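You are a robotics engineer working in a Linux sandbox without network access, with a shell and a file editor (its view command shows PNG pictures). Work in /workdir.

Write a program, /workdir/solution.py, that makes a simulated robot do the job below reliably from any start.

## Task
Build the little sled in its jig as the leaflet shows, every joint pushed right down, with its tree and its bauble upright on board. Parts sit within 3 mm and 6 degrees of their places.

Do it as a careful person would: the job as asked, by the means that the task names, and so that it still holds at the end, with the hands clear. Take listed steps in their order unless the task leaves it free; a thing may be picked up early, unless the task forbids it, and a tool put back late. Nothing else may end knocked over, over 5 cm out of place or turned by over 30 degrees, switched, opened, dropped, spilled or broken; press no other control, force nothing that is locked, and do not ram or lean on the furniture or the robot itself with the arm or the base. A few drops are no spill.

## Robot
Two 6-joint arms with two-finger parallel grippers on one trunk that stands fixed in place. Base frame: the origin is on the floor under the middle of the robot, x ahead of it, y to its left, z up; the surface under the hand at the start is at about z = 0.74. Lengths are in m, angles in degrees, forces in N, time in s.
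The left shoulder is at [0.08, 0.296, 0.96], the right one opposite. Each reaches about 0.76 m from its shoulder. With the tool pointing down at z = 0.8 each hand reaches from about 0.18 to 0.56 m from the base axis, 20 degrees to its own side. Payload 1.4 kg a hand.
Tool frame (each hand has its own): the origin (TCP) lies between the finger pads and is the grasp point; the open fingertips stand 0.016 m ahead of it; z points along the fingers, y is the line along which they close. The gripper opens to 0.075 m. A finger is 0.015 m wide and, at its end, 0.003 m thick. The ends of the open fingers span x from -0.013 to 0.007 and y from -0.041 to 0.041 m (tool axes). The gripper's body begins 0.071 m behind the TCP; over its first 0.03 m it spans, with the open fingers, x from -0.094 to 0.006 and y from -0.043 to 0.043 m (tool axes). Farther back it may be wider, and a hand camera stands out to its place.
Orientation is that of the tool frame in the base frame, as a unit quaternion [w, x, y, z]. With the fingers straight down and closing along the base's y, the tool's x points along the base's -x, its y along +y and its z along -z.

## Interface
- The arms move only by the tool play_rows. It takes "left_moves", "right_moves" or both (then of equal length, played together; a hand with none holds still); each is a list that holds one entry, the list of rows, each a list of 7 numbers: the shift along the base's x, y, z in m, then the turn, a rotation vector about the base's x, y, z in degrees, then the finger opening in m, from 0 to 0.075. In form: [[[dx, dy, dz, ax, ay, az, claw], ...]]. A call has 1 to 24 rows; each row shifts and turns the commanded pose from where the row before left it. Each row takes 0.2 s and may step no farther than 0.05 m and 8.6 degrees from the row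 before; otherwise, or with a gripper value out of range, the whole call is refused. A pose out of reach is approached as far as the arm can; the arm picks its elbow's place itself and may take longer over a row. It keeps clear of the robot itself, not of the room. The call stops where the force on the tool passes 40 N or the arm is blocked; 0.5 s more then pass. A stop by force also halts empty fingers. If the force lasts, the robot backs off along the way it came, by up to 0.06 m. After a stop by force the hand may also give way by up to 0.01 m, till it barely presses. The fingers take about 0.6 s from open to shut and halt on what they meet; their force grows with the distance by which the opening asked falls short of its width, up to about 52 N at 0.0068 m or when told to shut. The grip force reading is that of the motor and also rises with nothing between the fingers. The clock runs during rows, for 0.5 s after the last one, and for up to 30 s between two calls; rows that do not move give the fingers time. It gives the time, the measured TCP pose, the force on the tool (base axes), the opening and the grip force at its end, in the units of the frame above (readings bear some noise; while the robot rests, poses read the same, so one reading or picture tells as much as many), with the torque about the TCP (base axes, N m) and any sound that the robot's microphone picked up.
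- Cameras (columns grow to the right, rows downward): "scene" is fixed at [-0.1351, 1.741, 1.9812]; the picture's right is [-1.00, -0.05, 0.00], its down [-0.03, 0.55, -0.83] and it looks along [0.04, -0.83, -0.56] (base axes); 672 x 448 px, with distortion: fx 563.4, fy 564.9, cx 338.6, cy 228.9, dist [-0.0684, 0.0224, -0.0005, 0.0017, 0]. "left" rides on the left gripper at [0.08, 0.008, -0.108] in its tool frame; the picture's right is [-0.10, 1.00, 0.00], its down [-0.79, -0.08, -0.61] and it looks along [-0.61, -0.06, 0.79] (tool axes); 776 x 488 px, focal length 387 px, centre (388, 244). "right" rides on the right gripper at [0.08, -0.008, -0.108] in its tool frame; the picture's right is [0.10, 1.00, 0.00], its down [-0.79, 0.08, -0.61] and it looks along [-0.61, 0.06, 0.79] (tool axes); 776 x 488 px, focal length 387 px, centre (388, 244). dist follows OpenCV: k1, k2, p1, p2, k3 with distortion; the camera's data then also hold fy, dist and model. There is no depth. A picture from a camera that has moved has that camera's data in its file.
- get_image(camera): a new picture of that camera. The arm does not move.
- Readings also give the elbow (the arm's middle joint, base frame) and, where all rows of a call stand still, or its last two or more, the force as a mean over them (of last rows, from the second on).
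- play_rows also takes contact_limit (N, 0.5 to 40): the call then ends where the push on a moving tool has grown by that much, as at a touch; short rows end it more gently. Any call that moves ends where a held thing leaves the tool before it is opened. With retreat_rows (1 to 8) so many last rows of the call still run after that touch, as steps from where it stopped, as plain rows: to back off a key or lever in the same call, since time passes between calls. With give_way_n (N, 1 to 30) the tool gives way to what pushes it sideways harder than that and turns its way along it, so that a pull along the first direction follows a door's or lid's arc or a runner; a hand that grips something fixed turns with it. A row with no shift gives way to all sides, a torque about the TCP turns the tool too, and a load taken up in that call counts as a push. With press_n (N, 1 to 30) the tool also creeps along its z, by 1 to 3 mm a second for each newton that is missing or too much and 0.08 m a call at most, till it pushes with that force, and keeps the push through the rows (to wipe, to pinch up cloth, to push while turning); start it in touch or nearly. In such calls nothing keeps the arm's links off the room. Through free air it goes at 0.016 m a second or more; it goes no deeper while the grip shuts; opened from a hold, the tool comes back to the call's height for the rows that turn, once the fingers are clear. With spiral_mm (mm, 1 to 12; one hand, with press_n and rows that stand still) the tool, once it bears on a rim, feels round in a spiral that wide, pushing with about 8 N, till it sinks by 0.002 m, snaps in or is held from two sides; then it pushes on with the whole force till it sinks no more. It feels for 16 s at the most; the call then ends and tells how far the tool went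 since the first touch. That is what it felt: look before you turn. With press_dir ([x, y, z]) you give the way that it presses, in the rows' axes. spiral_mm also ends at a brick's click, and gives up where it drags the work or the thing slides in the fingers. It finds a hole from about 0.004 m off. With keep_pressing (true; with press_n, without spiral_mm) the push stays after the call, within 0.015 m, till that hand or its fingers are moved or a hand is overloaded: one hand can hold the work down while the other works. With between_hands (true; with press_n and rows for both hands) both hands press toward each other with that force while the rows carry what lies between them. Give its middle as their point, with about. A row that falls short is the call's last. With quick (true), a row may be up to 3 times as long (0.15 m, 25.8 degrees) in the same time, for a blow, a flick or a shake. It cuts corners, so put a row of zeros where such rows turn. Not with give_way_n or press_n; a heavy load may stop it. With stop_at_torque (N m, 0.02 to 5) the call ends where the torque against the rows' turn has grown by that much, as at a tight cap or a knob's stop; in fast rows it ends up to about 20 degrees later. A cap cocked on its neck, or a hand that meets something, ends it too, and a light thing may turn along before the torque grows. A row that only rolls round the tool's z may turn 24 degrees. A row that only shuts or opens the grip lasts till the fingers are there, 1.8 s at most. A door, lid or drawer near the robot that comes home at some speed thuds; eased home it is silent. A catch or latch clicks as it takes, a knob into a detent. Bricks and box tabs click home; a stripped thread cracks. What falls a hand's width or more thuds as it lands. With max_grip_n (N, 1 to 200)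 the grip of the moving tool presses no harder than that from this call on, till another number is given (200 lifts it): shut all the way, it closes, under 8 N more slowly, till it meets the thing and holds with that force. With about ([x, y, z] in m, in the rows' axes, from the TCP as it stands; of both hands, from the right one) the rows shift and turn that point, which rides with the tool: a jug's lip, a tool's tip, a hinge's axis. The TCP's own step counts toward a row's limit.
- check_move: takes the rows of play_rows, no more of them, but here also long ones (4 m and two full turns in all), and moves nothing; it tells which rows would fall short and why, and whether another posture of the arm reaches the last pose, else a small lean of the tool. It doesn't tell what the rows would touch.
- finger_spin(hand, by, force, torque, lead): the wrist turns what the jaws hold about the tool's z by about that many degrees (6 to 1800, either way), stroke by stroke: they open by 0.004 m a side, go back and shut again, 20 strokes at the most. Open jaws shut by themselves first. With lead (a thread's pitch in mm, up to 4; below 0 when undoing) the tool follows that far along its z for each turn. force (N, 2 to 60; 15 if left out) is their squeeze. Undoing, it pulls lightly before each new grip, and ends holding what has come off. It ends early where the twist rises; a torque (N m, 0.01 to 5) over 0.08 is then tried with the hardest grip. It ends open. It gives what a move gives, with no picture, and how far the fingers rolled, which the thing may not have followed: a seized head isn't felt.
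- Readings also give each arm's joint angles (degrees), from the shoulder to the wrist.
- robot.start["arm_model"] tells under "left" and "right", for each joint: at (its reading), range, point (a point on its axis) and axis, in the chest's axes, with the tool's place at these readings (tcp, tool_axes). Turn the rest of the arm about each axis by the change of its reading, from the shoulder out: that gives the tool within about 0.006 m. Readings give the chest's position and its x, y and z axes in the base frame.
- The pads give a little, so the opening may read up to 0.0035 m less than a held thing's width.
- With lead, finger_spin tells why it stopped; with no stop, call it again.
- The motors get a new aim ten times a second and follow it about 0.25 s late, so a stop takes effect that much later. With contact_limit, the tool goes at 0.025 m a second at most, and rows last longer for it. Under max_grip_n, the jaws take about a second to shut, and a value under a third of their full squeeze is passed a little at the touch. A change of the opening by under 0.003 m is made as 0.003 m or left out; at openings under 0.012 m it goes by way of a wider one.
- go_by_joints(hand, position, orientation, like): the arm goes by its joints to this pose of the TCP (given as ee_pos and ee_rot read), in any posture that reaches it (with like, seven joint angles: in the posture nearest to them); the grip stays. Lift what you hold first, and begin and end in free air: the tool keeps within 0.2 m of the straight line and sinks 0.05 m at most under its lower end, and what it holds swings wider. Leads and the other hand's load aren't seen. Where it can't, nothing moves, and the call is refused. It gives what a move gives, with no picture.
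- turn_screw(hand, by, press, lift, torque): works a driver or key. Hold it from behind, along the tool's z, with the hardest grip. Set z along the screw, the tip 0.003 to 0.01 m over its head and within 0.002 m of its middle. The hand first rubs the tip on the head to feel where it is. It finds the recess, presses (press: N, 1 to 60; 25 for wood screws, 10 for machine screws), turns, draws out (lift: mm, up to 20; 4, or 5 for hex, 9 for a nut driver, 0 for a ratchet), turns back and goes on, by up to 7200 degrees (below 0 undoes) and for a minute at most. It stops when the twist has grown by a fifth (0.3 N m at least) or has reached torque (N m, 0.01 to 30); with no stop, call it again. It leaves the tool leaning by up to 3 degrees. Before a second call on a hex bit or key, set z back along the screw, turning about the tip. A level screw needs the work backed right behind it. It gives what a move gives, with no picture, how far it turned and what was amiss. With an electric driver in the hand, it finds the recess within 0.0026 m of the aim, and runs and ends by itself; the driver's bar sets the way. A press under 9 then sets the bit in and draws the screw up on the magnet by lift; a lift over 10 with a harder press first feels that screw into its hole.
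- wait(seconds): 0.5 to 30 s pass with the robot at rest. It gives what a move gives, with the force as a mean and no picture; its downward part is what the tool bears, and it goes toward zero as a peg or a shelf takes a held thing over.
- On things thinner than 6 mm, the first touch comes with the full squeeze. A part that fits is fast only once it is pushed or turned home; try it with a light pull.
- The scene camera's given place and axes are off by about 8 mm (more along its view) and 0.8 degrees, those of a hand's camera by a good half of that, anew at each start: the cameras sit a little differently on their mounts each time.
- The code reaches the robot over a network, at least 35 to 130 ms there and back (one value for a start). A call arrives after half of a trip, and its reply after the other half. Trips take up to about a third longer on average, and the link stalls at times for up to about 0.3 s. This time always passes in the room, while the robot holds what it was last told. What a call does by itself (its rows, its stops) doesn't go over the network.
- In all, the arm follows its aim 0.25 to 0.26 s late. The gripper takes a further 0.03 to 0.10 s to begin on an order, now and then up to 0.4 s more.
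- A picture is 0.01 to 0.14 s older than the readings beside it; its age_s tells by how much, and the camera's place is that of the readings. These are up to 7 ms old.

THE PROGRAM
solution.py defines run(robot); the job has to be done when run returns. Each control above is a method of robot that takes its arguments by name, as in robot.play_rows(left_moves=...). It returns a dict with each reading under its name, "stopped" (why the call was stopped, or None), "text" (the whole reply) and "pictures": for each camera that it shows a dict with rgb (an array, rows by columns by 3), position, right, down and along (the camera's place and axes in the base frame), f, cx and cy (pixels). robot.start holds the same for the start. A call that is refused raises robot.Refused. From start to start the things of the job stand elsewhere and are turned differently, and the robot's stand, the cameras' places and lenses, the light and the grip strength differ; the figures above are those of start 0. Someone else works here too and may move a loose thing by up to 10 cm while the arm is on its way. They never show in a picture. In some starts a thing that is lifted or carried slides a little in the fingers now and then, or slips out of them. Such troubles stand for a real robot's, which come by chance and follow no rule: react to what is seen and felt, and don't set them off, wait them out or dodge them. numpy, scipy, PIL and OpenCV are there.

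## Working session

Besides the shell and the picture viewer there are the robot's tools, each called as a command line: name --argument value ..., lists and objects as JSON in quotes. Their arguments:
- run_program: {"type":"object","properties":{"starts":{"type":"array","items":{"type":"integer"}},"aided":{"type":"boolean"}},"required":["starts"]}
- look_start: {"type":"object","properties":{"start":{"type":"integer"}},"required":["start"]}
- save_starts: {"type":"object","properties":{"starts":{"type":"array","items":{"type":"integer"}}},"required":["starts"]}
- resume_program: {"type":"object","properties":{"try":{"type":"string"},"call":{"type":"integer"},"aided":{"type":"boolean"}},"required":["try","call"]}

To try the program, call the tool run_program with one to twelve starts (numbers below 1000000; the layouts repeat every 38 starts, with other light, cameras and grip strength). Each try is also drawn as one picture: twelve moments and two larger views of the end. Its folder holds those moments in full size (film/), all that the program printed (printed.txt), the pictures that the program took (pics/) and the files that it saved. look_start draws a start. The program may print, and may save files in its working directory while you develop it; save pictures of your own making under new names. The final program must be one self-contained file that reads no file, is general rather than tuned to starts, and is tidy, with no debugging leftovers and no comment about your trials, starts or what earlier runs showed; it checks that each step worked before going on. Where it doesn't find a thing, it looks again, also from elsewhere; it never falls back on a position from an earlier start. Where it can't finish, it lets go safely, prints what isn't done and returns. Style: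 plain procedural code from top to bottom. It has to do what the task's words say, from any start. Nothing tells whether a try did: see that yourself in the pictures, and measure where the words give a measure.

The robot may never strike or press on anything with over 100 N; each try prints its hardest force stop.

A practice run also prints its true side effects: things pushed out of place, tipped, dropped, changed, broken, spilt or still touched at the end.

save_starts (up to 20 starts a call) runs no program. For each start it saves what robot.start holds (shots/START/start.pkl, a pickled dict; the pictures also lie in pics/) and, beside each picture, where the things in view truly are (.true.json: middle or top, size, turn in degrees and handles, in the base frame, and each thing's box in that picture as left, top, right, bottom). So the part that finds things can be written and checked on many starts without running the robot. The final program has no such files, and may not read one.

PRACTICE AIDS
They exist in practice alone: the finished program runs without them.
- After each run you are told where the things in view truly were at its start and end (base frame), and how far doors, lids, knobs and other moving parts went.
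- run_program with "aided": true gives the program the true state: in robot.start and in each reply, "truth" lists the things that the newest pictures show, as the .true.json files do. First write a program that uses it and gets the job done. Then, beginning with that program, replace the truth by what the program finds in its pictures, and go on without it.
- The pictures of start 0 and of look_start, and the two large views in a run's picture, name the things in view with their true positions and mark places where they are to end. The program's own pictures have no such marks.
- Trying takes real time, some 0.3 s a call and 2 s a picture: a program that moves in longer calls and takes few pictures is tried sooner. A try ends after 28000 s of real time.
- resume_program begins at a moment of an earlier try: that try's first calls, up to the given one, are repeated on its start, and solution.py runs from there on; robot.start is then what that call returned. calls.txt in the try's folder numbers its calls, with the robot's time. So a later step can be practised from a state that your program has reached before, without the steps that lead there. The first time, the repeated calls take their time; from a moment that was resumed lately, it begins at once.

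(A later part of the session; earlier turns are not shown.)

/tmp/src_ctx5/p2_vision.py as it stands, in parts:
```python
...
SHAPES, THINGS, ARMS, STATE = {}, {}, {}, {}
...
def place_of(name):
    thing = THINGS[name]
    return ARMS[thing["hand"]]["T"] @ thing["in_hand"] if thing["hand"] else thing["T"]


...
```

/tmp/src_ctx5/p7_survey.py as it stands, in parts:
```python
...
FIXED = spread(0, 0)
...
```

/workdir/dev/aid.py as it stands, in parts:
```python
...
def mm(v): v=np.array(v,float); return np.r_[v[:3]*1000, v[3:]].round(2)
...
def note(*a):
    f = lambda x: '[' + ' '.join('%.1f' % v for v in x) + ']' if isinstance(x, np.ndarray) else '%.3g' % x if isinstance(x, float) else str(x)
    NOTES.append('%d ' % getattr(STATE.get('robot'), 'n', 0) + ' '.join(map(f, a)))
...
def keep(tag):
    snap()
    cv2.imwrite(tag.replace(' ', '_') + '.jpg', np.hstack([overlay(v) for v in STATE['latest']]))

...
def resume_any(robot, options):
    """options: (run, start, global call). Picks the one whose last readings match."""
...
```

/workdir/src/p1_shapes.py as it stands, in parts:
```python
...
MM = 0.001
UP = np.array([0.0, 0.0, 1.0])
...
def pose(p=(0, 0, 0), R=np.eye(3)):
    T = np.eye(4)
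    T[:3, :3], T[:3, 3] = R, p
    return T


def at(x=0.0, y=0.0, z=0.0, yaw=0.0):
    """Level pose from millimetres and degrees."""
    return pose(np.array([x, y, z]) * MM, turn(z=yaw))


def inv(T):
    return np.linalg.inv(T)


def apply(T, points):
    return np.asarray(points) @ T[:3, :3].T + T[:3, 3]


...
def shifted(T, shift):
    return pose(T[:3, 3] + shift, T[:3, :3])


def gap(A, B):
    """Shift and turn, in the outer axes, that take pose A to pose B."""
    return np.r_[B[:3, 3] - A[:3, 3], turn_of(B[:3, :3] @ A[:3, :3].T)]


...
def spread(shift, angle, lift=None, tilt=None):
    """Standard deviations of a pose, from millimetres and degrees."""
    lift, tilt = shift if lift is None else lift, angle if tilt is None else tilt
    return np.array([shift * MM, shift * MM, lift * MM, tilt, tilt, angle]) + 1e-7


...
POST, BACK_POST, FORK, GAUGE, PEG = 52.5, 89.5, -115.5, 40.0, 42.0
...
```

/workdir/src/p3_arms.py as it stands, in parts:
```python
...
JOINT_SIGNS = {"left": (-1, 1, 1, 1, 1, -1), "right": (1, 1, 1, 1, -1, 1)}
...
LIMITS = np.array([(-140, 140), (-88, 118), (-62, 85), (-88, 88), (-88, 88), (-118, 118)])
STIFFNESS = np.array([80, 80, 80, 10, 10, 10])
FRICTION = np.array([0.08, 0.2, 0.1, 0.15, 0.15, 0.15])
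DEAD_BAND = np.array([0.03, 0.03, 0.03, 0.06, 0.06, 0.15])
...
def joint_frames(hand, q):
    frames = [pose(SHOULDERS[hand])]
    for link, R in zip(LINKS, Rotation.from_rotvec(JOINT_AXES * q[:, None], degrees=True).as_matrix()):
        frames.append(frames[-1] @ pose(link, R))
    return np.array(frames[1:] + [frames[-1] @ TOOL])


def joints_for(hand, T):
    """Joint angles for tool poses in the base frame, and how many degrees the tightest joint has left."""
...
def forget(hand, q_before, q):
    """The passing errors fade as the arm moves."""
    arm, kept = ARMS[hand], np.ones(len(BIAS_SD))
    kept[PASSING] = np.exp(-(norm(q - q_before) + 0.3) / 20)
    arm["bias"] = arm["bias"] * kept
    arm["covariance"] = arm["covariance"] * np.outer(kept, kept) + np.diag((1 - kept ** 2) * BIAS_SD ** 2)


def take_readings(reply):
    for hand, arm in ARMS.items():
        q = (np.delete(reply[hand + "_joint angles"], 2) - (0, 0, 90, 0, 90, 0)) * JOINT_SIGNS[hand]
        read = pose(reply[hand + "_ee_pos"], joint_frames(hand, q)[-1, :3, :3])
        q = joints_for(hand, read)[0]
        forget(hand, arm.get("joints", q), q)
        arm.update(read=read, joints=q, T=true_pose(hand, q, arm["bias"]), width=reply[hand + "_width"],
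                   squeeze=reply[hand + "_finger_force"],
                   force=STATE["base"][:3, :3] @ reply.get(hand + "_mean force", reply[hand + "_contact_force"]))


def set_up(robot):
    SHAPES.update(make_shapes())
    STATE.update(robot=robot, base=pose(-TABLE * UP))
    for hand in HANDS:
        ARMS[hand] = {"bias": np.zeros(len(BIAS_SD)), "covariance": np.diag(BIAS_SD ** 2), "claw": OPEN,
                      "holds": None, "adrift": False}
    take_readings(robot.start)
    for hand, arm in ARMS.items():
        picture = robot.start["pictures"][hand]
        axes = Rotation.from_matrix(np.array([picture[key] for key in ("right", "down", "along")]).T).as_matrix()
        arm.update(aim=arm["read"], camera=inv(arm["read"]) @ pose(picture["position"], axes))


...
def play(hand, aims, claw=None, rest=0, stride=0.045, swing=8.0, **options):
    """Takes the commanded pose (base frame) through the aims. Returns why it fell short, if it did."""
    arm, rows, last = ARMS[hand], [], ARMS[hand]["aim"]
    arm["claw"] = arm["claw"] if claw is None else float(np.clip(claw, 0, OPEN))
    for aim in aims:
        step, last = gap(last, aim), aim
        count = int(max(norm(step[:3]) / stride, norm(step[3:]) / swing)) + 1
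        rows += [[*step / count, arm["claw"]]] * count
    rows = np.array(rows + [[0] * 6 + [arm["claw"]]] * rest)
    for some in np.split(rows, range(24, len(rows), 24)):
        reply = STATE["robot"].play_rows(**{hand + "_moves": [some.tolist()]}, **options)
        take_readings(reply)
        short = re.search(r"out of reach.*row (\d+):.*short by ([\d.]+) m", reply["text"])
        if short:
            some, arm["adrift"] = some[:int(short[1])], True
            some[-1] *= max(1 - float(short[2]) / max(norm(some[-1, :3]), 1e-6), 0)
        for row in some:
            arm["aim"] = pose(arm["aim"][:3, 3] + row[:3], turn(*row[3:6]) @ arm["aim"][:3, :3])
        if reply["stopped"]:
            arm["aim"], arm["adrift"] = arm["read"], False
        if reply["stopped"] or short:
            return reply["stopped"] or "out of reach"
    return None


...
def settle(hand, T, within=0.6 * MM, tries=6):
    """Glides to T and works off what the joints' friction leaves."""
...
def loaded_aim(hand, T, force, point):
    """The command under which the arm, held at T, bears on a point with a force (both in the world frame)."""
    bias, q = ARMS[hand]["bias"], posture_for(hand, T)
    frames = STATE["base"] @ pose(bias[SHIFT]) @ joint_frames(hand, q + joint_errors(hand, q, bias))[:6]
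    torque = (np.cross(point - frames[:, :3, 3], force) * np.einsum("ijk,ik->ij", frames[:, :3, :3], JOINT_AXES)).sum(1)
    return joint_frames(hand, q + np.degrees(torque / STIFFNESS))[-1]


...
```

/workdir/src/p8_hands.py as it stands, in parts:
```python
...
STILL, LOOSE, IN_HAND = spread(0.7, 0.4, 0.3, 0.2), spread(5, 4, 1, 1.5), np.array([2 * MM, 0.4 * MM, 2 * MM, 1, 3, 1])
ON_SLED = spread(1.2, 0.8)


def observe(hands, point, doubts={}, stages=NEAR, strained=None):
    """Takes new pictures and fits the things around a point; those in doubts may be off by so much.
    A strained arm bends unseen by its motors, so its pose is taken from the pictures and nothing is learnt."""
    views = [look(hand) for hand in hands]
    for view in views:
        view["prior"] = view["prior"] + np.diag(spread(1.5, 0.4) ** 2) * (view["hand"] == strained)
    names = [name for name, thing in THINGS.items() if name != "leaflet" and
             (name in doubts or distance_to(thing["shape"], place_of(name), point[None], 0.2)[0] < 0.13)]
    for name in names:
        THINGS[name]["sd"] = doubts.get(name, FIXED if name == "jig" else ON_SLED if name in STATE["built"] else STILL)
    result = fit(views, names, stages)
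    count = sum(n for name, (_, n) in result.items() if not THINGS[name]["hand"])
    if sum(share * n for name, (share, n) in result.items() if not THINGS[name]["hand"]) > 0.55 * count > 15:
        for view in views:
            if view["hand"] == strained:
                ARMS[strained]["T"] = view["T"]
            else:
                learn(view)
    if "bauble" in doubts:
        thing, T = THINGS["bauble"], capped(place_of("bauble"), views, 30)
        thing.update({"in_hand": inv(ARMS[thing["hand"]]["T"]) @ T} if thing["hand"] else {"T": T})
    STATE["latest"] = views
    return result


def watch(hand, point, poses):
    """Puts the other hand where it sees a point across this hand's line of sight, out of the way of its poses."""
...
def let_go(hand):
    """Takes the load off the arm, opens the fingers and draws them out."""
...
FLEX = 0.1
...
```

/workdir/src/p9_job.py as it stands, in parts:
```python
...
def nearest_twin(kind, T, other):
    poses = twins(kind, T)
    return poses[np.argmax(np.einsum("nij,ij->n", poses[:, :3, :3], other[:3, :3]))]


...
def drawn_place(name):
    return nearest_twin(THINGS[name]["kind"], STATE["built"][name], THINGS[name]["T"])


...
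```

```bash
cd /workdir && cat src/p2_vision.py
```

```text
# ---------------------------------------------------------------- what the program knows
# THINGS: name -> kind, world pose "T", its uncertainty "sd", and for a held thing "hand" and its
# pose "in_hand". ARMS: hand -> arm model, calibration, last readings and the grip's world pose "T".

SHAPES, THINGS, ARMS, STATE = {}, {}, {}, {}
HANDS = ("left", "right")


def other_than(hand):
    return HANDS[1 - HANDS.index(hand)]


def add_thing(name, kind, T, sd):
    THINGS[name] = {"kind": kind, "shape": SHAPES[kind], "T": T, "sd": sd, "hand": None}


def place_of(name):
    thing = THINGS[name]
    return ARMS[thing["hand"]]["T"] @ thing["in_hand"] if thing["hand"] else thing["T"]


# ---------------------------------------------------------------- the gripper, in its own frame
# The origin lies between the pads, 16 mm behind the middle of the fingertips; the axes are the tool's.

FINGER_Z = np.array([16, 10.5, 2, -6, -14, -20.6, -27, -37.8, -47, -62])
FINGER_THICKNESS = np.array([2.8, 4.1, 5.55, 6.95, 8.85, 11.65, 14.2, 18.75, 22.85, 26])


def finger_back(z):
    return -5 - (16 - z) * 0.933


def finger_shape(width):
    """The fingers' edges that the hand's own camera sees against the background."""
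    rows = []
    for s in (-1, 1):
        y, inward = s * width / MM / 2, np.array([0, -s, 0])
        rows += edge_rows((5, y, 16), (-5, y, 16), inward, UP, RIDGE, BLACK, BLACK, 1)
        rows += edge_rows((-5, y, 16), (finger_back(-4), y, -4), inward, (-0.73, 0, 0.68), RIDGE, BLACK, BLACK, 1)
        outer = np.c_[np.full(8, 5), y + s * FINGER_THICKNESS[:8], FINGER_Z[:8]]
        for a, b in zip(outer, outer[1:]):
            rows += edge_rows(a, b, (1, 0, 0), -inward, RIDGE, BLACK, BLACK, 1)
        rows += edge_rows((5, y, 16), outer[0], (1, 0, 0), UP, RIDGE, BLACK, BLACK, 0.5)
    return make_shape(rows)


def gripper_balls(width):
    """Centres and radii of balls that cover the fingers, the gripper's body and its camera."""
    balls = []
    for z in (14.5, 11, 7, 2, -3, -9, -16, -24, -33, -43, -54):
        r = np.interp(-z, -FINGER_Z, FINGER_THICKNESS) / 2
        back = finger_back(z) + 0.4 * r - 2
        for x in np.linspace(7 - r, back, int((7 - r - back) / max(r * 1.3, 3.5)) + 2):
            balls += [(x, s * (width / MM / 2 + r), z, r) for s in (-1, 1)]
    reach = max(33, width / MM / 2 + 20)
    balls += [(x, y, z, 12) for x in np.linspace(-84, -4, 6) for y in np.linspace(-reach, reach, 7) for z in (-76, -92)]
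    balls += [(-44, 0, z, 36) for z in (-115, -140, -165, -190)]
    balls += [(x, 0, -118, 9) for x in range(0, 80, 12)] + [(86, y, -117, 17) for y in (-16, 0, 16)]
    return np.array(balls) * MM


# ---------------------------------------------------------------- pictures

def pixels(view, points):
    return points[..., :2] / points[..., 2:].clip(0.005) * view["f"] + view["centre"]


def camera_of(view):
    """World pose of the camera; the view follows its arm's pose while that arm has not moved."""
    return view["T"] @ ARMS[view["hand"]]["camera"]


def mask_fingers(view, margin=4):
    to_camera, mask = inv(ARMS[view["hand"]]["camera"]), np.zeros(view["rgb"].shape[:2], np.uint8)
    for s in (-1, 1):
        y = s * view["width"] / MM / 2
        for i in range(len(FINGER_Z) - 1):
            corners = [(x, y + s * t, FINGER_Z[k]) for k in (i, i + 1)
                       for x, t in ((5, 0), (5, FINGER_THICKNESS[k]), (finger_back(FINGER_Z[k]), min(FINGER_Z[k], 0) / 15))]
            uv = pixels(view, apply(to_camera, np.array(corners) * MM))
            cv2.fillConvexPoly(mask, cv2.convexHull(uv.round().astype(np.int32)), 1)
    base = pixels(view, apply(to_camera, np.array([(5, -70, -52), (5, 70, -52), (5, 70, -90), (5, -70, -90)]) * MM))
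    cv2.fillConvexPoly(mask, base.round().astype(np.int32), 1)
    view["free"] = cv2.dilate(mask, np.ones((2 * margin + 1, 2 * margin + 1), np.uint8)) == 0


def make_view(hand, picture):
    arm = ARMS[hand]
    view = {"hand": hand, "rgb": picture["rgb"], "f": picture["f"], "T": arm["T"], "width": arm["width"],
            "centre": np.array([picture["cx"], picture["cy"]]) - 0.5, "joints": arm["joints"],
            "other": ARMS[other_than(hand)]["T"],
            "smooth": cv2.GaussianBlur(np.sqrt(picture["rgb"].astype(np.float32) / 255), (0, 0), 0.7)}
    mask_fingers(view)
    return view


def ball_outline(radius, centre, count=90):
    """The rim of a ball (or of a stack of them) as a camera sees it: points, directions and outward normals."""
    centre, a = centre[..., None, :], np.linspace(0, 2 * np.pi, count, endpoint=False)[:, None]
    sight, ratio = unit(centre), (radius / norm(centre)[..., None]).clip(0, 0.9)
    u = unit(np.cross(sight, (0, 1, 0)))
    out = np.cos(a) * u + np.sin(a) * np.cross(sight, u)
    return centre - sight * radius * ratio + out * radius * np.sqrt(1 - ratio ** 2), np.cross(sight, out), out


def visible_edges(view, shape, T, blockers=(), masked=True):
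    """The edge points in view of a shape at T (camera frame): points, picture normals, brighter side."""
    P, R = apply(T, shape["point"]), T[:3, :3]
    a, b, along = shape["a"] @ R.T, shape["b"] @ R.T, shape["along"] @ R.T
    sees_a, sees_b = (a * P).sum(1) < 0, (b * P).sum(1) < 0
    keep = np.choose(shape["kind"], [sees_a | sees_b, sees_a & sees_b, sees_a ^ sees_b])
    both, tone = sees_a & sees_b, TONE[shape["finish"]]
    rise = np.where(both, tone[:, 1] - tone[:, 0], 0.47 - np.where(sees_a, tone[:, 0], tone[:, 1]))
    toward = np.where(both[:, None], b - a, a + b) * (np.sign(rise) * (abs(rise) > 0.15))[:, None]
    P, along, toward = P[keep], along[keep], toward[keep]
    if "ball" in shape:
        P, along, toward = ball_outline(shape["ball"], T[:3, 3])
    k = np.flatnonzero(P[:, 2] > 0.03)
    uv, size = pixels(view, P[k]), np.array(view["free"].shape[::-1])
    k = k[((uv > 3) & (uv < size - 4)).all(1)]
    if masked:
        uv = pixels(view, P[k]).round().astype(int)
        k = k[view["free"][uv[:, 1], uv[:, 0]]]
    for other, T_other in [(shape, T), *blockers]:
        k = k[~hidden_by(other, T_other, P[k])] if len(k) else k
    k = k[norm(np.cross(unit(P[k]), along[k])) > 0.25]
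    P, uv = P[k], pixels(view, P[k])
    normal = unit(pixels(view, P + along[k] * MM) - uv)[:, ::-1] * (-1, 1)
    return P, normal, np.sign(((pixels(view, P + toward[k] * MM) - uv) * normal).sum(1))


def edge_peaks(view, uv, normal, brighter, reach, keep=5):
    """Offsets (px) and strengths (0 to 1) of the strongest edges along each normal."""
    s, profile = np.arange(-reach - 1, reach + 1.1, 0.5), 0
    for aside in (-1.5, 0, 1.5):
        q = (uv[:, None] + aside * normal[:, None, ::-1] * (1, -1) + s[:, None] * normal[:, None]).astype(np.float32)
        profile = profile + cv2.remap(view["smooth"], q[..., 0], q[..., 1], cv2.INTER_LINEAR,
                                      borderMode=cv2.BORDER_REPLICATE) / 3
    step = profile[:, 2:] - profile[:, :-2]
    slope = norm(step)
    before, here, after = slope[:, :-2], slope[:, 1:-1], slope[:, 2:]
    strength = ((here >= after) & (here > before)) * np.clip((here - 0.008) / 0.03, 0, 1)
    strength *= np.where(step[:, 1:-1, 0] * brighter[:, None] < 0, 0.15, 1)
    offset = s[2:-2] + 0.25 * ((before - after) / np.minimum(before - 2 * here + after, -1e-9)).clip(-1, 1)
    best = np.argsort(-strength * (1 + here), 1)[:, :keep]
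    return np.take_along_axis(offset, best, 1), np.take_along_axis(strength, best, 1)


def pixel_rows(view, P, normal, frame):
    """How far each edge point moves along its normal per twist (m, degrees) of a frame (camera axes)."""
    g = np.c_[normal, -(normal * P[:, :2]).sum(1) / P[:, 2]] * (view["f"] / P[:, 2:])
    return np.c_[g @ frame[:3, :3], np.radians(np.cross(P - frame[:3, 3], g) @ frame[:3, :3])]


def solve_edges(rows, offset, strength, prior, so_far, widths):
    """The twists that draw the edge points onto the peaks: step, inlier weights, information."""
    step = np.zeros(len(prior))
    for width in widths:
        pull = strength * np.exp(-0.5 * ((offset - (rows @ step)[:, None]) / width) ** 2)
        total = pull.sum(1)
        target, weight = (pull * offset).sum(1) / (total + 1e-12), total / (total + 0.15)
        weighted = rows.T * (weight / (8 * width ** 2))
        information = weighted @ rows
        step = np.linalg.solve(information + prior, weighted @ target - prior @ so_far)
    return step, np.minimum(total * 1.5, 1), information


WIDE = ((26, (12, 10, 8, 8)), (16, (7, 6, 5, 4)), (10, (4, 3, 2.5, 2)), (5, (1.5, 1.2, 1, 1)), (3, (1, 0.8, 0.8)))
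NEAR, FINE = WIDE[2:], WIDE[3:]


def fit_camera_mount(hand, views):
    """Places the camera on its gripper from the outline of the fingers."""
    arm, so_far, prior = ARMS[hand], np.zeros(6), np.diag(spread(4, 0.4) ** -2)
    for reach, widths in WIDE[:1] + WIDE:
        rows, peaks, T = [], [], inv(arm["camera"])
        for view in views:
            P, normal, brighter = visible_edges(view, finger_shape(view["width"]), T, masked=False)
            rows.append(-pixel_rows(view, P, normal, np.eye(4)))
            peaks.append(edge_peaks(view, pixels(view, P), normal, brighter, reach))
        step, inlier, _ = solve_edges(np.vstack(rows), *np.concatenate(peaks, 1), prior, so_far, widths)
        arm["camera"], so_far = arm["camera"] @ twist(step), so_far + step
    for view in views:
        mask_fingers(view)
    return inlier.mean()


def edges_in_sight(view, name, places, grips):
    """The edge points of a thing that neither other things nor the other gripper hide."""
    to_camera, other = inv(camera_of(view)), other_than(view["hand"])
    scene = {n: (THINGS[n]["shape"], to_camera @ T) for n, T in places.items()}
    P, normal, brighter = visible_edges(view, *scene[name], [scene[n] for n in scene if n != name])
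    k = ~behind_gripper(other, to_camera @ grips.get(other, view["other"]), P)
    return P[k], normal[k], brighter[k]


def fit(views, names, stages=NEAR):
    """Moves the views and the named things, within their uncertainties, till the edges match the
    pictures. Returns for each thing the share of its edge points that match, and their number."""
    column = [slice(6 * i, 6 * i + 6) for i in range(len(views) + len(names))]
    of_thing, of_hand = dict(zip(names, column[len(views):])), {v["hand"]: c for v, c in zip(views, column)}
    prior = block_diag(*[inv(view["prior"]) for view in views], *[np.diag(THINGS[name]["sd"] ** -2) for name in names])
    so_far, result = np.zeros(len(prior)), {name: (0.0, 0) for name in names}
    for reach, widths in stages:
        rows, peaks, owners = [], [], []
        grips = {view["hand"]: view["T"] for view in views if view["joints"] is ARMS[view["hand"]]["joints"]}
        places = {name: grips.get(t["hand"], ARMS[t["hand"]]["T"]) @ t["in_hand"] if t["hand"] else t["T"]
                  for name, t in THINGS.items()}
        for (view, of_view), name in product(zip(views, column), names):
            P, normal, brighter = edges_in_sight(view, name, places, grips if view["hand"] in grips else {})
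            if len(P) < 5:
                continue
            holder, to_camera, J = THINGS[name]["hand"], inv(camera_of(view)), np.zeros((len(P), len(prior)))
            frame = places[name] @ inv(THINGS[name]["in_hand"]) if holder else pose(places[name][:3, 3])
            J[:, of_thing[name]] = pixel_rows(view, P, normal, to_camera @ frame)
            if holder in of_hand:
                J[:, of_hand[holder]] = J[:, of_thing[name]]
            J[:, of_view] -= pixel_rows(view, P, normal, to_camera @ view["T"])
            rows.append(J)
            peaks.append(edge_peaks(view, pixels(view, P), normal, brighter, reach))
            owners += [name] * len(P)
        if not rows:
            return result
        step, inlier, information = solve_edges(np.vstack(rows), *np.concatenate(peaks, 1), prior, so_far, widths)
        so_far += step
        for view, of_view in zip(views, column):
            view["T"] = view["T"] @ twist(step[of_view])
        for name in names:
            thing, move = THINGS[name], twist(step[of_thing[name]])
            if thing["hand"]:
                thing["in_hand"] = move @ thing["in_hand"]
            else:
                thing["T"] = pose(thing["T"][:3, 3]) @ move @ pose(R=thing["T"][:3, :3])
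    covariance = inv(information + prior)
    for view, of_view in zip(views, column):
        view["covariance"] = covariance[of_view, of_view]
    for name in names:
        mine = inlier[np.array(owners) == name]
        result[name] = (mine.mean() if len(mine) else 0.0, len(mine))
    return result


def behind_gripper(hand, T, points):
    """Which points (camera frame) the gripper at T hides."""
    balls = gripper_balls(ARMS[hand]["width"])
    centres, distance = apply(T, balls[:, :3]), norm(points)[:, None]
    along = np.clip(unit(points) @ centres.T, 0, distance)
    miss = (centres ** 2).sum(1) - 2 * along * (unit(points) @ centres.T) + along ** 2
    return (miss < (balls[:, 3] + 1.2 * MM) ** 2).any(1)
```

```bash
cd /workdir && cat runs/037_start11/notes.txt | cut -c1-150; cat build.py
```

```text
222 h25 [-2.3 0.3 23.4] [-1.0 0.0 -0.0] [0.1 -0.2 0.0 -0.1] [0.3 0.1 0.1 -0.1] 0.85 
226 h22 [-3.0 2.3 21.1] [-0.0 0.2 0.2] [0.1 -0.2 0.0 0.0] [0.2 0.1 0.2 0.1] 0.86 
229 h20 [-3.9 0.2 19.9] [-0.1 0.3 0.1] [0.1 -0.2 0.0 -0.1] [0.2 0.1 0.1 0.0] 0.86 
232 h18 [-2.7 -0.3 17.6] [0.0 -0.2 0.1] [0.1 -0.2 0.0 -0.0] [0.2 0.1 0.1 0.0] 0.87 
235 F1.5 0.00 0.00 [-2.6 -0.5 17.6] [0.1 0.1 0.0] [0.1 -0.2 -0.0 0.2] [0.2 0.1 0.1 0.1] 0.86 
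238 F1.5 0.25 0.13 [-2.6 -0.4 17.6] [0.1 0.1 -0.0] [0.1 -0.2 0.0 0.1] [0.2 0.1 0.1 0.0] 0.86 
241 F2.5 0.24 0.24 [-2.5 -0.4 17.6] [0.1 0.0 -0.1] [0.2 -0.2 0.0 -0.0] [0.2 0.1 0.1 -0.0] 0.86 
244 F3.6 0.24 0.33 [-2.4 -0.2 17.6] [0.1 0.1 -0.2] [0.1 -0.2 0.0 -0.1] [0.2 0.1 0.1 0.0] 0.86 
247 F4.8 0.22 0.38 [-2.5 2.6 17.4] [0.3 0.3 0.2] [0.2 -0.0 0.1 -3.3] [0.2 0.1 0.1 -2.5] 0.87 
250 F4.8 0.24 -0.27 [-2.2 -3.0 13.3] [-1.0 0.5 -0.1] [0.3 -0.8 -0.2 0.6] [1.7 -0.3 -0.3 -5.1] 0.51 
253 F4.8 0.40 0.48 [-2.4 -2.8 13.4] [-1.0 0.5 -0.1] [0.2 0.1 0.1 3.3] [0.6 -1.1 -0.0 -1.9] 0.58 
256 F6.2 0.40 0.90 [-2.5 -2.8 13.6] [-0.8 0.5 -0.0] [0.1 0.2 0.2 3.4] [0.3 -0.9 0.5 2.2] 0.77 
259 F6.2 0.40 0.90 [-2.6 -2.9 13.6] [-0.5 0.3 0.0] [0.1 0.2 0.2 3.5] [0.3 -0.8 0.5 3.1] 0.70 
262 F6.2 0.40 0.90 [-2.6 -2.9 13.5] [-0.5 0.3 0.1] [0.1 0.2 0.2 3.5] [0.3 -0.8 0.6 3.5] 0.67 
265 F7.7 0.40 0.90 [-2.5 -2.8 13.5] [-0.5 0.3 0.0] [0.1 0.2 0.2 3.4] [0.8 -2.1 0.9 3.5] 0.50 
268 F7.7 0.40 0.90 [-2.5 -2.8 13.6] [-0.4 0.3 0.0] [0.1 0.2 0.2 3.4] [1.1 -3.9 1.3 2.5] 0.45 
271 F7.7 0.40 0.90 [-2.6 -2.8 13.6] [-0.3 0.2 0.1] [0.1 0.2 0.2 3.5] [1.2 -5.3 1.7 2.4] 0.39 
274 F9.5 0.40 0.90 [-2.4 -1.9 13.5] [-0.4 0.0 0.4] [0.3 0.5 0.0 3.1] [-0.0 -6.9 2.7 3.6] 0.34 
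277 F9.5 0.40 0.90 [-2.3 -1.7 13.4] [-0.4 0.1 0.5] [0.4 0.5 -0.0 3.0] [-1.9 -8.7 4.1 4.0] 0.32 
280 F9.5 0.40 0.90 [-2.3 -1.6 13.3] [-0.4 0.1 0.5] [0.4 0.6 -0.1 3.0] [-3.4 -9.1 5.4 4.6] 0.34 
283 F11.4 0.40 0.90 [-1.7 -0.1 12.7] [-0.1 0.2 0.6] [0.7 1.3 -0.5 2.3] [-4.4 -9.0 6.3 5.2] 0.35 
286 F13.6 0.24 0.90 [-2.2 5.8 13.2] [-0.1 -0.3 0.4] [0.6 0.6 -0.3 0.1] [-4.9 -8.1 6.7 4.6] 0.33 
289 F13.6 0.40 0.32 [-1.8 -2.7 10.5] [-0.5 0.0 0.0] [0.2 0.1 0.1 3.3] [-5.0 -9.3 7.2 6.2] 0.37 
292 F13.6 0.26 0.59 [-1.9 -1.9 10.3] [-0.1 -0.2 0.5] [0.3 0.5 0.0 3.5] [-6.0 -10.2 8.0 6.5] 0.33 
295 F16.0 0.29 0.78 [-1.6 6.4 9.8] [0.6 -0.5 0.4] [0.1 0.3 0.2 0.6] [-6.7 -9.2 8.5 5.4] 0.31 
298 F16.0 0.21 0.14 [-1.3 -1.1 8.6] [0.3 -0.3 -0.7] [-0.9 0.1 0.1 1.0] [-6.4 -9.0 8.6 5.7] 0.36 
301 F16.0 0.10 0.25 [-1.3 -1.2 8.6] [0.3 -0.3 -0.8] [-1.0 0.1 0.1 1.0] [-6.4 -9.1 8.7 5.8] 0.36 
304 F18.7 0.11 0.37 [-1.3 -0.8 8.5] [0.2 -0.3 -0.6] [-0.9 0.1 0.0 0.7] [-6.3 -10.4 9.6 5.2] 0.34 
307 F21.7 0.09 0.45 [-1.7 3.4 8.8] [0.1 -0.7 -1.0] [-1.0 -0.4 0.4 -0.3] [-6.1 -10.4 9.8 3.7] 0.35 
310 F21.7 0.22 0.11 [0.0 -1.5 0.2] [0.0 -0.1 -0.7] [-0.8 0.1 0.2 2.2] [-6.3 -9.9 9.5 4.5] 0.37 
313 F13.0 0.02 0.10 [-0.0 -1.5 0.2] [0.1 -0.1 -0.8] [-0.7 0.1 0.1 2.1] [-6.2 -9.6 9.4 4.7] 0.37 
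316 F7.8 0.01 0.04 [-0.1 -1.5 0.2] [0.1 0.0 -0.8] [-0.7 0.1 0.2 2.1] [-6.1 -9.3 9.2 4.9] 0.37 
319 F4.7 0.00 0.02 [-0.1 -1.5 0.3] [0.1 0.1 -0.7] [-0.7 0.1 0.1 2.1] [-6.0 -9.0 9.0 5.3] 0.37 
325 sled r1(-0.7 -0.0 0.2 2.1 -0.0 -0.1|0.9) r2(-4.7 -8.0 7.6 3.2 1.1 1.1|0.4) b2(-0.2 -1.5 0.5 0.1 -0.0 -0.6|0.8)
import sys,glob
parts=sorted(glob.glob('/workdir/src/p*.py'))
s=''.join(open(p).read() if i==0 else '\n'+open(p).read() for i,p in enumerate(parts))
for extra in sys.argv[1:]: s+='\n'+open(extra).read()
open('/workdir/solution.py','w').write(s)
compile(s,'solution.py','exec'); print(len(s.splitlines()),'lines')

import dis,builtins,types
code=compile(s,'solution.py','exec'); used=set(); made=set(dir(builtins))
def walk(c,top):
    for i in dis.get_instructions(c):
        if i.opname in('LOAD_GLOBAL','LOAD_NAME'): used.add(i.argval)
        if i.opname in('STORE_NAME','STORE_GLOBAL'): made.add(i.argval)
    for k in c.co_consts:
        if isinstance(k,types.CodeType): walk(k,False)
walk(code,True)
print('undefined:',sorted(used-made)); print('unused:',sorted(made-used-set(dir(builtins))) if len(sys.argv)==1 else '')
```

```bash
cd /workdir && cat src/p5_grasps.py
```

```text
# ---------------------------------------------------------------- choosing grasps
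# A pinch is a point of a part, the axis along which the fingers close on it, the width there and a cost.

X, Y = np.eye(3)[:2]
PINCHES = {
    "runner": [((POST, 0, 34), Y, 8, 0), ((-POST, 0, 34), Y, 8, 2), ((-POST, 0, 43), X, 26, 3), ((BACK_POST - 18.5, 0, 43), X, 62.2, 4)],
    "bearer": [((0, 0, 15), X, 8, 0), ((0, 0, 27), Y, 8, 2)],
    "wide slat": [((0, 0, 3), Y, 32, 0)],
    "narrow slat": [((0, 0, 3), Y, 20, 0)],
    "backrest": [((0, 0, 64), X, 8, 0), ((0, 35, 55), X, 8, 2), ((0, -35, 55), X, 8, 2)],
    "tow bar": [((0, 0, 0), turn(y=a) @ X, 13.2, 0) for a in (0, -15, 15, -30, 30)],
    "tree": [((0, 0, 28), Y, 28, 0)],
    "bauble": [((0, 0, 0), Y, 45, 0)],
}
FLIP = turn(z=180)
SPINS = [turn(z=a) for a in range(0, 360, 10)]
SYMMETRIES = {
    "runner": [turn()], "backrest": [turn()], "bearer": [turn(), FLIP], "tree": SPINS, "bauble": SPINS,
    "wide slat": [turn(), turn(x=180)], "narrow slat": [turn(), FLIP, turn(x=180), turn(y=180)],
    "tow bar": [turn(y=a) @ R for a in (0, 90, 180, 270) for R in (turn(), FLIP)],
}
# How a part can rest on the table: the height of its origin, its turn and the cost of leaving it so.
RESTS = {
    "runner": [(4, turn(x=90), 0), (4, turn(x=-90), 0), (0, turn(), 3)],
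    "bearer": [(0, turn(), 0), (4, turn(y=90), 1), (4, turn(y=-90), 1)],
    "wide slat": [(0, turn(), 0)], "narrow slat": [(0, turn(), 0)], "tow bar": [(7.9, turn(), 0)],
    "backrest": [(4, turn(y=90), 0), (4, turn(y=-90), 0), (0, turn(), 4)],
    "tree": [(18.1, turn(y=101.5), 0), (0, turn(), 12)],
    "bauble": [(BALL, turn(), 0), (BALL, turn(y=100), 1)],
}
CLAW_ROOM, HOVER, MOVE_COST = 0.012, 0.045, 8


def grasps_of(kind):
    """All grasps of a kind of part: the grip's poses in the part's frame, the widths and the costs."""
    if "grasps" not in SHAPES[kind]:
        poses, widths, costs = [], [], []
        for point, axis, width, cost in PINCHES[kind]:
            square = unit(UP - axis * axis[2])
            for angle, side, (beyond, shallow) in product(range(0, 360, 5), (1, -1), BITES):
                ahead = turn(*axis * angle) @ square
                R = np.c_[np.cross(side * axis, ahead), side * axis, ahead]
                poses.append(pose(np.array(point) * MM + ahead * (beyond - 16) * MM, R))
                widths.append(width * MM)
                costs.append(cost + shallow)
        poses, widths, costs = np.array(poses), np.array(widths), np.array(costs)
        fits = np.zeros(len(poses), bool)
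        for width in set(widths):
            balls = moved_balls(poses[widths == width], gripper_balls(width + 2 * MM))
            fits[widths == width] = (distance_to(SHAPES[kind], np.eye(4), balls[..., :3].reshape(-1, 3), 0.04)
                                     .reshape(balls.shape[:2]) > balls[..., 3]).all(1)
        SHAPES[kind]["grasps"] = poses[fits], widths[fits], costs[fits]
    return SHAPES[kind]["grasps"]


BITES = ((10, 0), (6, 0.4), (2, 1.2), (0, 2.5), (-2, 4))


def twins(kind, T):
    """The poses in which a part looks just as it does at T."""
    middle = pose(UP * 3 * MM * ("slat" in kind))
    if SYMMETRIES[kind] is SPINS and abs(T[2, 2]) < 0.97:
        T = T @ pose(R=turn(z=heading(T[2, :2])))
    return np.array([T @ middle @ pose(R=R) @ inv(middle) for R in SYMMETRIES[kind]])


def way_out(G):
    """The direction in which open fingers leave a grasp: upward, square to their closing axis."""
    return unit(UP - G[..., :3, 1] * G[..., 2:3, 1])


def grasp_costs(kind, places, obstacles):
    """For each hand and grasp of a part at any of the places: the cost, infinite where it won't do, and the place."""
    grasps, widths, _ = grasps_of(kind)
    G = places[:, None] @ grasps
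    slope, lean = np.degrees(np.arcsin(abs(G[..., 2, 1]).clip(0, 1))), np.degrees(np.arccos((-G[..., 2, 2]).clip(-1, 1)))
    costs = np.full((2, *lean.shape), np.inf)
    k = (slope < (35 if kind == "tow bar" else 20)) & (lean < 85)
    for h, hand in enumerate(HANDS):
        above = G[k] + pose(UP * 0.025, np.zeros((3, 3))) - pose(R=np.zeros((3, 3)))
        margin = np.minimum(rough_joints(hand, G[k])[1], rough_joints(hand, above)[1])
        costs[h][k] = np.where(margin > 2.5, 8 / margin.clip(1), np.inf) + (lean[k] / 32) ** 2 + (slope[k] / 15) ** 2
    for width in set(widths):
        k = np.isfinite(costs).any(0) & (widths == width)
        balls = moved_balls(G[k], gripper_balls(min(width + CLAW_ROOM, OPEN)))
        room, out = (balls[..., 2] - balls[..., 3]).min(-1) + 0.7 * MM, np.c_[way_out(G[k]), np.zeros(k.sum())]
        for lift in (0, 0.012, 0.028) if obstacles else ():
            left = room > MM
            room[left] = np.minimum(room[left], clearance(balls[left] + out[left, None] * lift, obstacles))
        costs[:, k] += np.where(room > MM, 2 * MM / room.clip(MM), np.inf)
    return costs.min(1).ravel(), places[np.tile(costs.argmin(1), 1).ravel()]


def resting_places(name):
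    """Poses on free stretches of the table in which the part could be left to take a new grasp."""
    kind, others = THINGS[name]["kind"], [n for n in THINGS if n != name]
    spots = free_spots(others, norm(np.subtract(*bounds_of(SHAPES[kind]))) / 2 + 0.025)
    return [(pose((*spot[:2], height * MM), turn(z=yaw) @ R) @ pose(-middle_of(kind) * (R.T @ UP == 0)), cost)
            for spot in spots for height, R, cost in RESTS[kind] for yaw in range(0, 360, 20)]


def middle_of(kind):
    return np.mean(bounds_of(SHAPES[kind]), 0)


def plan_move(name, goals, dislike):
    """The next move toward one of the goals (pose, cost): hand, grasp, the part's pose before and after,
    and whether that is the goal. Where no single grasp serves well, the part is first set down elsewhere."""
    kind, others = THINGS[name]["kind"], [n for n in THINGS if n != name]
    grasps, widths, base = grasps_of(kind)
    base = np.tile(base, 2) + dislike
    start, start_place = grasp_costs(kind, twins(kind, THINGS[name]["T"]), others)
    ends = [grasp_costs(kind, twins(kind, T), others) for T, _ in goals]
    end_costs = np.array([costs + cost for (costs, _), (_, cost) in zip(ends, goals)])
    end = end_costs.min(0) + base
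    best = int(np.argmin(start + end))
    total, place, final = (start + end)[best], ends[end_costs[:, best].argmin()][1][best], True
    if total > start.min() + end.min() + MOVE_COST + 2 and np.isfinite(start.min() + end.min()):
        rests = resting_places(name)
        table = np.array([grasp_costs(kind, twins(kind, T), ())[0] for T, _ in rests]).reshape(len(rests), len(end))
        stay = np.array([cost for _, cost in rests]) + MOVE_COST
        onward = (table + end).min(1) + stay
        useful = np.argsort(onward)[:40]
        onward = np.minimum(onward, np.min([(table + table[r] + base).min(1) + onward[r] for r in useful], 0, initial=np.inf) + stay)
        for r in np.argsort((start + base + table).min(1) + onward)[:6]:
            costs, places = grasp_costs(kind, twins(kind, rests[r][0]), others)
            g = int(np.argmin(start + base + costs))
            if (start + base + costs)[g] + onward[r] < total:
                total, best, place, final = (start + base + costs)[g] + onward[r], g, places[g], False
    if not np.isfinite(total):
        return None
    g = best % len(grasps)
    return {"hand": HANDS[best // len(grasps)], "grasp": grasps[g], "width": widths[g], "from": start_place[best],
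            "to": place, "final": final, "cost": total}
```

```bash
cd /workdir && python3 - <<'E'
import re
p='src/p3_arms.py'; s=open(p).read()
s=s.replace('''STIFFNESS = np.array([80, 80, 80, 10, 10, 10])
''','''STIFFNESS, FLEX = np.array([80, 80, 80, 10, 10, 10]), 0.075
''')
s=s.replace('''def take_readings(reply):
    for hand, arm in ARMS.items():
        q = (np.delete(reply[hand + "_joint angles"], 2) - (0, 0, 90, 0, 90, 0)) * JOINT_SIGNS[hand]
        read = pose(reply[hand + "_ee_pos"], joint_frames(hand, q)[-1, :3, :3])
        q = joints_for(hand, read)[0]
        forget(''','''def read_pose(hand, reply):
    q = (np.delete(reply[hand + "_joint angles"], 2) - (0, 0, 90, 0, 90, 0)) * JOINT_SIGNS[hand]
    return pose(reply[hand + "_ee_pos"], joint_frames(hand, q)[-1, :3, :3])


def take_readings(reply):
    """A loaded joint bends beyond its motor, by a share of what that motor lags behind its command."""
    for hand, arm in ARMS.items():
        read = read_pose(hand, reply)
        q = (1 + FLEX) * joints_for(hand, read)[0] - FLEX * joints_for(hand, arm["aim"])[0]
        forget(''')
s=s.replace('''                      "holds": None, "adrift": False}''','''                      "aim": read_pose(hand, robot.start), "holds": None, "adrift": False}''')
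s=s.replace('''        arm.update(aim=arm["read"], camera=inv(arm["read"]) @ pose(picture["position"], axes))''','''        arm["camera"] = inv(arm["read"]) @ pose(picture["position"], axes)''')
s=s.replace('''        take_readings(reply)
        short = re''','''        short = re''')
s=s.replace('''            arm["aim"], arm["adrift"] = arm["read"], False
''','''            arm["aim"], arm["adrift"] = read_pose(hand, reply), False
        take_readings(reply)
''')
s=s.replace("q + np.degrees(torque / STIFFNESS))","q + np.degrees(torque / STIFFNESS) * (1 + FLEX))")
open(p,'w').write(s)

p='src/p8_hands.py'; s=open(p).read()
s=s.replace('''ON_SLED = spread(1.2, 0.8)

''','''ON_SLED, IN_SLOT = spread(1.3, 0.8, 0.8), np.array([1.2 * MM, 0.3 * MM, 0.6 * MM, 2.5, 0.5, 0.2])


def reseat(name):
    """A built part is sought from its drawn place, slid along as last seen; a runner may lean in its slot."""
    thing, drawn = THINGS[name], drawn_place(name)
    aside = 3 * (thing["kind"] != "runner")
    thing["T"] = shifted(drawn, (gap(drawn, thing["T"])[:3] / MM).clip((-6, -aside, 0), (1, aside, 0)) * MM)
    thing["sd"] = ON_SLED if aside else IN_SLOT

''')
s=s.replace('''        THINGS[name]["sd"] = doubts.get(name, FIXED if name == "jig" else ON_SLED if name in STATE["built"] else STILL)
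''','''        THINGS[name]["sd"] = doubts.get(name, FIXED if name == "jig" else STILL)
        if name in STATE["built"] and name not in doubts:
            reseat(name)
''')
open(p,'w').write(s)
E
cat > exp/lib.py <<'E'
def state(tag, hands, hand, name, place, point):
    res = observe(hands, point, {name: IN_HAND / 3}, strained=hand if tag.startswith('F') else None)
    lv = apply(inv(place), point)
    j = (apply(place_of(name), lv) - point) / MM
    note(tag, j, mm(gap(place, place_of(name)))[3:], *[mm(gap(drawn_place(n), THINGS[n]["T"]))[[0, 2, 3] if THINGS[n]['kind'] == 'runner' else [0, 1, 2]] for n in STATE["built"]][-3:], '%.2f' % min(res[n][0] for n in [name, *STATE['built']] if res[n][1] > 20), 'ADRIFT' * ARMS[hand]['adrift'])
    return j
def bear2(hand, grip, point, loads):
    offset = UP * (ARMS[hand]["T"][2, 3] - grip[2, 3])
    return play(hand, [loaded_aim(hand, shifted(grip, offset), load, point + offset) for load in loads for _ in range(1)], rest=1, stride=0.02)
E
cat > exp/e22.py <<'E'
def go(robot):
    resume_any(robot, [(35,11,215)])
    hand='left'; name='bearer 2'; arm=ARMS[hand]; thing=THINGS[name]
    place=nearest_twin('bearer',at(POST,0,38),place_of(name)); point=apply(place,UP*0.01)
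    G=lambda x,h: at(x,0,h)@place@inv(thing['in_hand'])
    hands=watch(hand,point,[G(0,0),G(0,45)])
    for h in (25,22,20,18):
        settle(hand,G(-3,h),0.7*MM,6 if h>24 else 2); j=state('h%d'%h,hands,hand,name,place,point)
    F=2; last=20; stalls=0
    for i in range(24):
        ry=np.clip(-0.12*j[1],-.35,.35)*min(1,6/F)
        rx=np.clip((-1.0-j[0])/max(j[2]-11,3),-0.4,0.4) if j[2]>9 else 0.05
        loads=[np.r_[rx*F,ry*F,-F]]
        if stalls and F>4: loads=[np.r_[rx*F,-np.sign(j[1])*min(0.75*F,10),-F]]*2+loads
        bear2(hand,G(-2,0),point,loads); j=state('F%.1f %.2f %.2f %d'%(F,rx,ry,len(loads)),hands,hand,name,place,point)
        if j[2]<0.6: break
        stalls=0 if last-j[2]>1 else stalls+1
        if stalls: F=min(F*1.12+0.8,22)
        last=j[2]
    keep('loaded')
    for k in range(2):
        bear2(hand,G(0,0),point,[np.r_[0,-np.sign(j[1])*min(0.75*F,10),-F]]); j=state('F%.1f straight'%F,hands,hand,name,place,point)
        bear2(hand,G(0,0),point,[np.r_[0,0,-F]]); j=state('F%.1f'%F,hands,hand,name,place,point)
    let_go(hand); STATE['built'][name]=at(POST,0,38); state('end',hands,hand,name,place,point)
    keep('end')
E
python3 build.py dev/aid.py exp/lib.py exp/e22.py
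```

```text
2026 lines
undefined: []
unused: 
```

resume_program --try "035_start11" --call 215

```text
start 11: the program ran to its end; ended at 315 s after 85 calls; force stops 0; side effects: none; picture: runs/038_start11/film.png
truly, at the start (base frame, m): sled runner middle [0.398, 0.359, 0.778], turned -90.0 degrees; sled runner middle [0.398, 0.314, 0.778], turned -90.0 degrees; cross bearer middle [0.252, 0.269, 0.756], turned -176.0 degrees; cross bearer middle [0.393, 0.441, 0.76], turned -90.0 degrees; backrest middle [0.473, 0.441, 0.784], turned -90.0 degrees; narrow slat middle [0.292, 0.014, 0.756], turned -90.0 degrees; narrow slat middle [0.293, -0.106, 0.756], turned -90.0 degrees; wide slat middle [0.293, -0.046, 0.756], turned -90.0 degrees; tow bar middle [0.238, 0.117, 0.748], turned 160.0 degrees; small bauble middle [0.511, 0.065, 0.772], turned -128.0 degrees; mini yarn tree middle [0.512, -0.115, 0.777], turned -104.0 degrees; slat rest middle [0.293, -0.046, 0.746], turned -90.0 degrees; slotted rack middle [0.408, 0.399, 0.745], turned -90.0 degrees; ornament rack middle [0.438, 0.005, 0.748], turned -111.0 degrees; green mailer left inner wall middle [0.325, -0.276, 0.741], turned to -0.0 degrees (shut 90.0, open 0.0); leaflet middle [0.678, 0.201, 0.873], turned -94.0 degrees
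truly, at the end (base frame, m): sled runner middle [0.407, 0.219, 0.782], turned -90.0 degrees; sled runner middle [0.406, 0.14, 0.782], turned -90.0 degrees; cross bearer middle [0.472, 0.179, 0.794], turned 90.0 degrees; cross bearer middle [0.393, 0.441, 0.76], turned -90.0 degrees; backrest middle [0.473, 0.441, 0.784], turned -90.0 degrees; narrow slat middle [0.292, 0.014, 0.756], turned -90.0 degrees; narrow slat middle [0.293, -0.106, 0.756], turned -90.0 degrees; wide slat middle [0.293, -0.046, 0.756], turned -90.0 degrees; tow bar middle [0.238, 0.117, 0.748], turned 160.0 degrees; small bauble middle [0.511, 0.065, 0.772], turned -128.0 degrees; mini yarn tree middle [0.512, -0.115, 0.777], turned -104.0 degrees; ornament rack middle [0.438, 0.005, 0.748], turned -111.0 degrees; leaflet middle [0.678, 0.201, 0.873], turned -94.0 degrees; slotted rack middle [0.408, 0.399, 0.745], turned -90.0 degrees; slat rest middle [0.293, -0.046, 0.746], turned -90.0 degrees; green mailer left inner wall middle [0.325, -0.276, 0.741], turned to -0.0 degrees (shut 90.0, open 0.0)
truly, parts that move: green mailer left inner wall turns from 90 (shut) to 0 (open) degrees: -0 at the start, -0 to -0 on the way, -0 at the end
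resumed (35, 11) 215 miss 0.0005
```

```bash
cd /workdir && cat runs/038_start11/notes.txt | cut -c1-150
```

```text
223 h25 [-2.9 0.3 22.4] [-0.8 0.1 -0.0] [0.2 0.0 0.1] [0.2 0.1 0.0] 0.85 
227 h22 [-2.8 0.3 22.1] [-0.1 -0.1 0.0] [0.1 0.1 0.0] [0.2 0.1 -0.0] 0.85 
230 h20 [-3.1 0.4 20.2] [-0.0 0.2 0.0] [0.1 0.0 0.0] [0.3 0.1 -0.0] 0.85 
234 h18 [-1.9 -0.4 17.8] [-0.2 -0.1 0.0] [0.1 0.0 0.0] [0.2 0.1 -0.0] 0.86 
237 F2.0 0.13 0.05 1 [-1.5 -1.3 16.0] [-0.4 -0.1 0.1] [0.1 0.1 1.1] [0.2 0.2 2.0] 0.85 
240 F2.0 0.11 0.16 1 [-1.5 -1.5 15.8] [-0.3 -0.0 0.1] [0.1 0.1 1.3] [0.2 0.2 2.2] 0.85 
243 F3.0 0.10 0.18 1 [-1.5 -2.2 15.3] [-0.2 -0.1 -0.0] [0.1 0.1 2.2] [0.2 0.2 3.0] 0.85 
246 F4.2 0.12 0.26 3 [-1.5 -2.8 14.7] [-0.4 -0.2 -0.3] [0.1 0.2 3.1] [0.2 0.3 3.7] 0.85 
249 F5.5 0.13 0.33 3 [-1.5 -2.8 14.7] [-0.3 -0.0 -0.3] [0.1 0.2 3.1] [0.2 0.2 3.7] 0.84 
252 F7.0 0.12 0.29 3 [-1.5 -2.8 14.6] [-0.4 -0.2 -0.2] [0.1 0.2 3.1] [0.2 0.2 3.7] 0.84 
255 F8.6 0.14 0.23 3 [-1.5 -2.8 14.6] [-0.4 -0.3 -0.1] [0.1 0.2 3.2] [0.2 0.2 3.8] 0.85 
258 F10.4 0.14 0.19 3 [-1.5 -2.8 14.4] [-0.6 -0.4 -0.2] [0.1 0.2 3.2] [0.2 0.2 3.7] 0.85 
261 F12.5 0.14 0.16 3 [-1.4 -2.9 13.9] [-0.4 -0.1 -0.2] [0.1 0.2 3.3] [0.2 0.3 3.8] 0.85 
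264 F14.8 0.12 0.14 3 [-1.1 -2.9 9.9] [-0.2 -0.2 -0.4] [0.1 0.3 3.5] [0.2 0.2 3.7] 0.83 
267 F14.8 0.03 0.14 1 [-1.1 -2.9 9.5] [-0.3 -0.3 -0.3] [0.1 0.2 3.5] [0.2 0.1 3.0] 0.73 
270 F17.4 0.02 0.12 3 [-0.9 -2.1 6.4] [2.1 -0.2 -0.6] [-1.0 0.2 2.0] [0.2 0.2 2.7] 0.80 
273 F17.4 0.05 0.09 1 [-0.6 -3.0 2.8] [2.6 -0.5 -0.9] [-1.1 0.2 3.3] [0.2 0.2 3.7] 0.77 
276 F17.4 0.05 0.12 1 [-0.5 -2.4 0.8] [0.9 -0.4 -0.8] [-1.0 0.2 3.5] [0.2 0.1 2.9] 0.73 
279 F17.4 0.05 0.10 1 [-0.5 -2.3 0.9] [1.0 -0.4 -0.8] [-1.0 0.2 3.5] [0.2 0.1 2.7] 0.71 
282 F20.3 0.05 0.08 3 [-0.5 0.3 0.1] [0.1 -0.7 -0.7] [-0.9 0.0 -0.0] [0.2 0.0 -0.1] 0.80 
285 F20.3 straight [-0.4 -0.8 0.2] [0.1 -0.1 -0.6] [-0.8 0.1 0.8] [0.1 0.1 0.7] 0.80 
288 F20.3 [-0.4 -0.7 0.1] [0.1 0.1 -0.5] [-0.8 0.1 0.2] [0.1 0.1 0.7] 0.79 
291 F20.3 straight [-0.4 -0.4 0.0] [0.0 0.1 -0.5] [-0.8 0.0 -0.1] [0.1 0.0 0.6] 0.82 
294 F20.3 [-0.5 -0.4 0.0] [0.1 0.2 -0.5] [-0.8 0.0 0.0] [0.1 0.0 0.6] 0.80 
300 end [-0.9 -2.3 0.8] [-0.2 0.5 -0.6] [-0.7 0.1 0.2] [-0.1 0.2 0.7] [-0.9 -2.3 0.8] 0.68 
```

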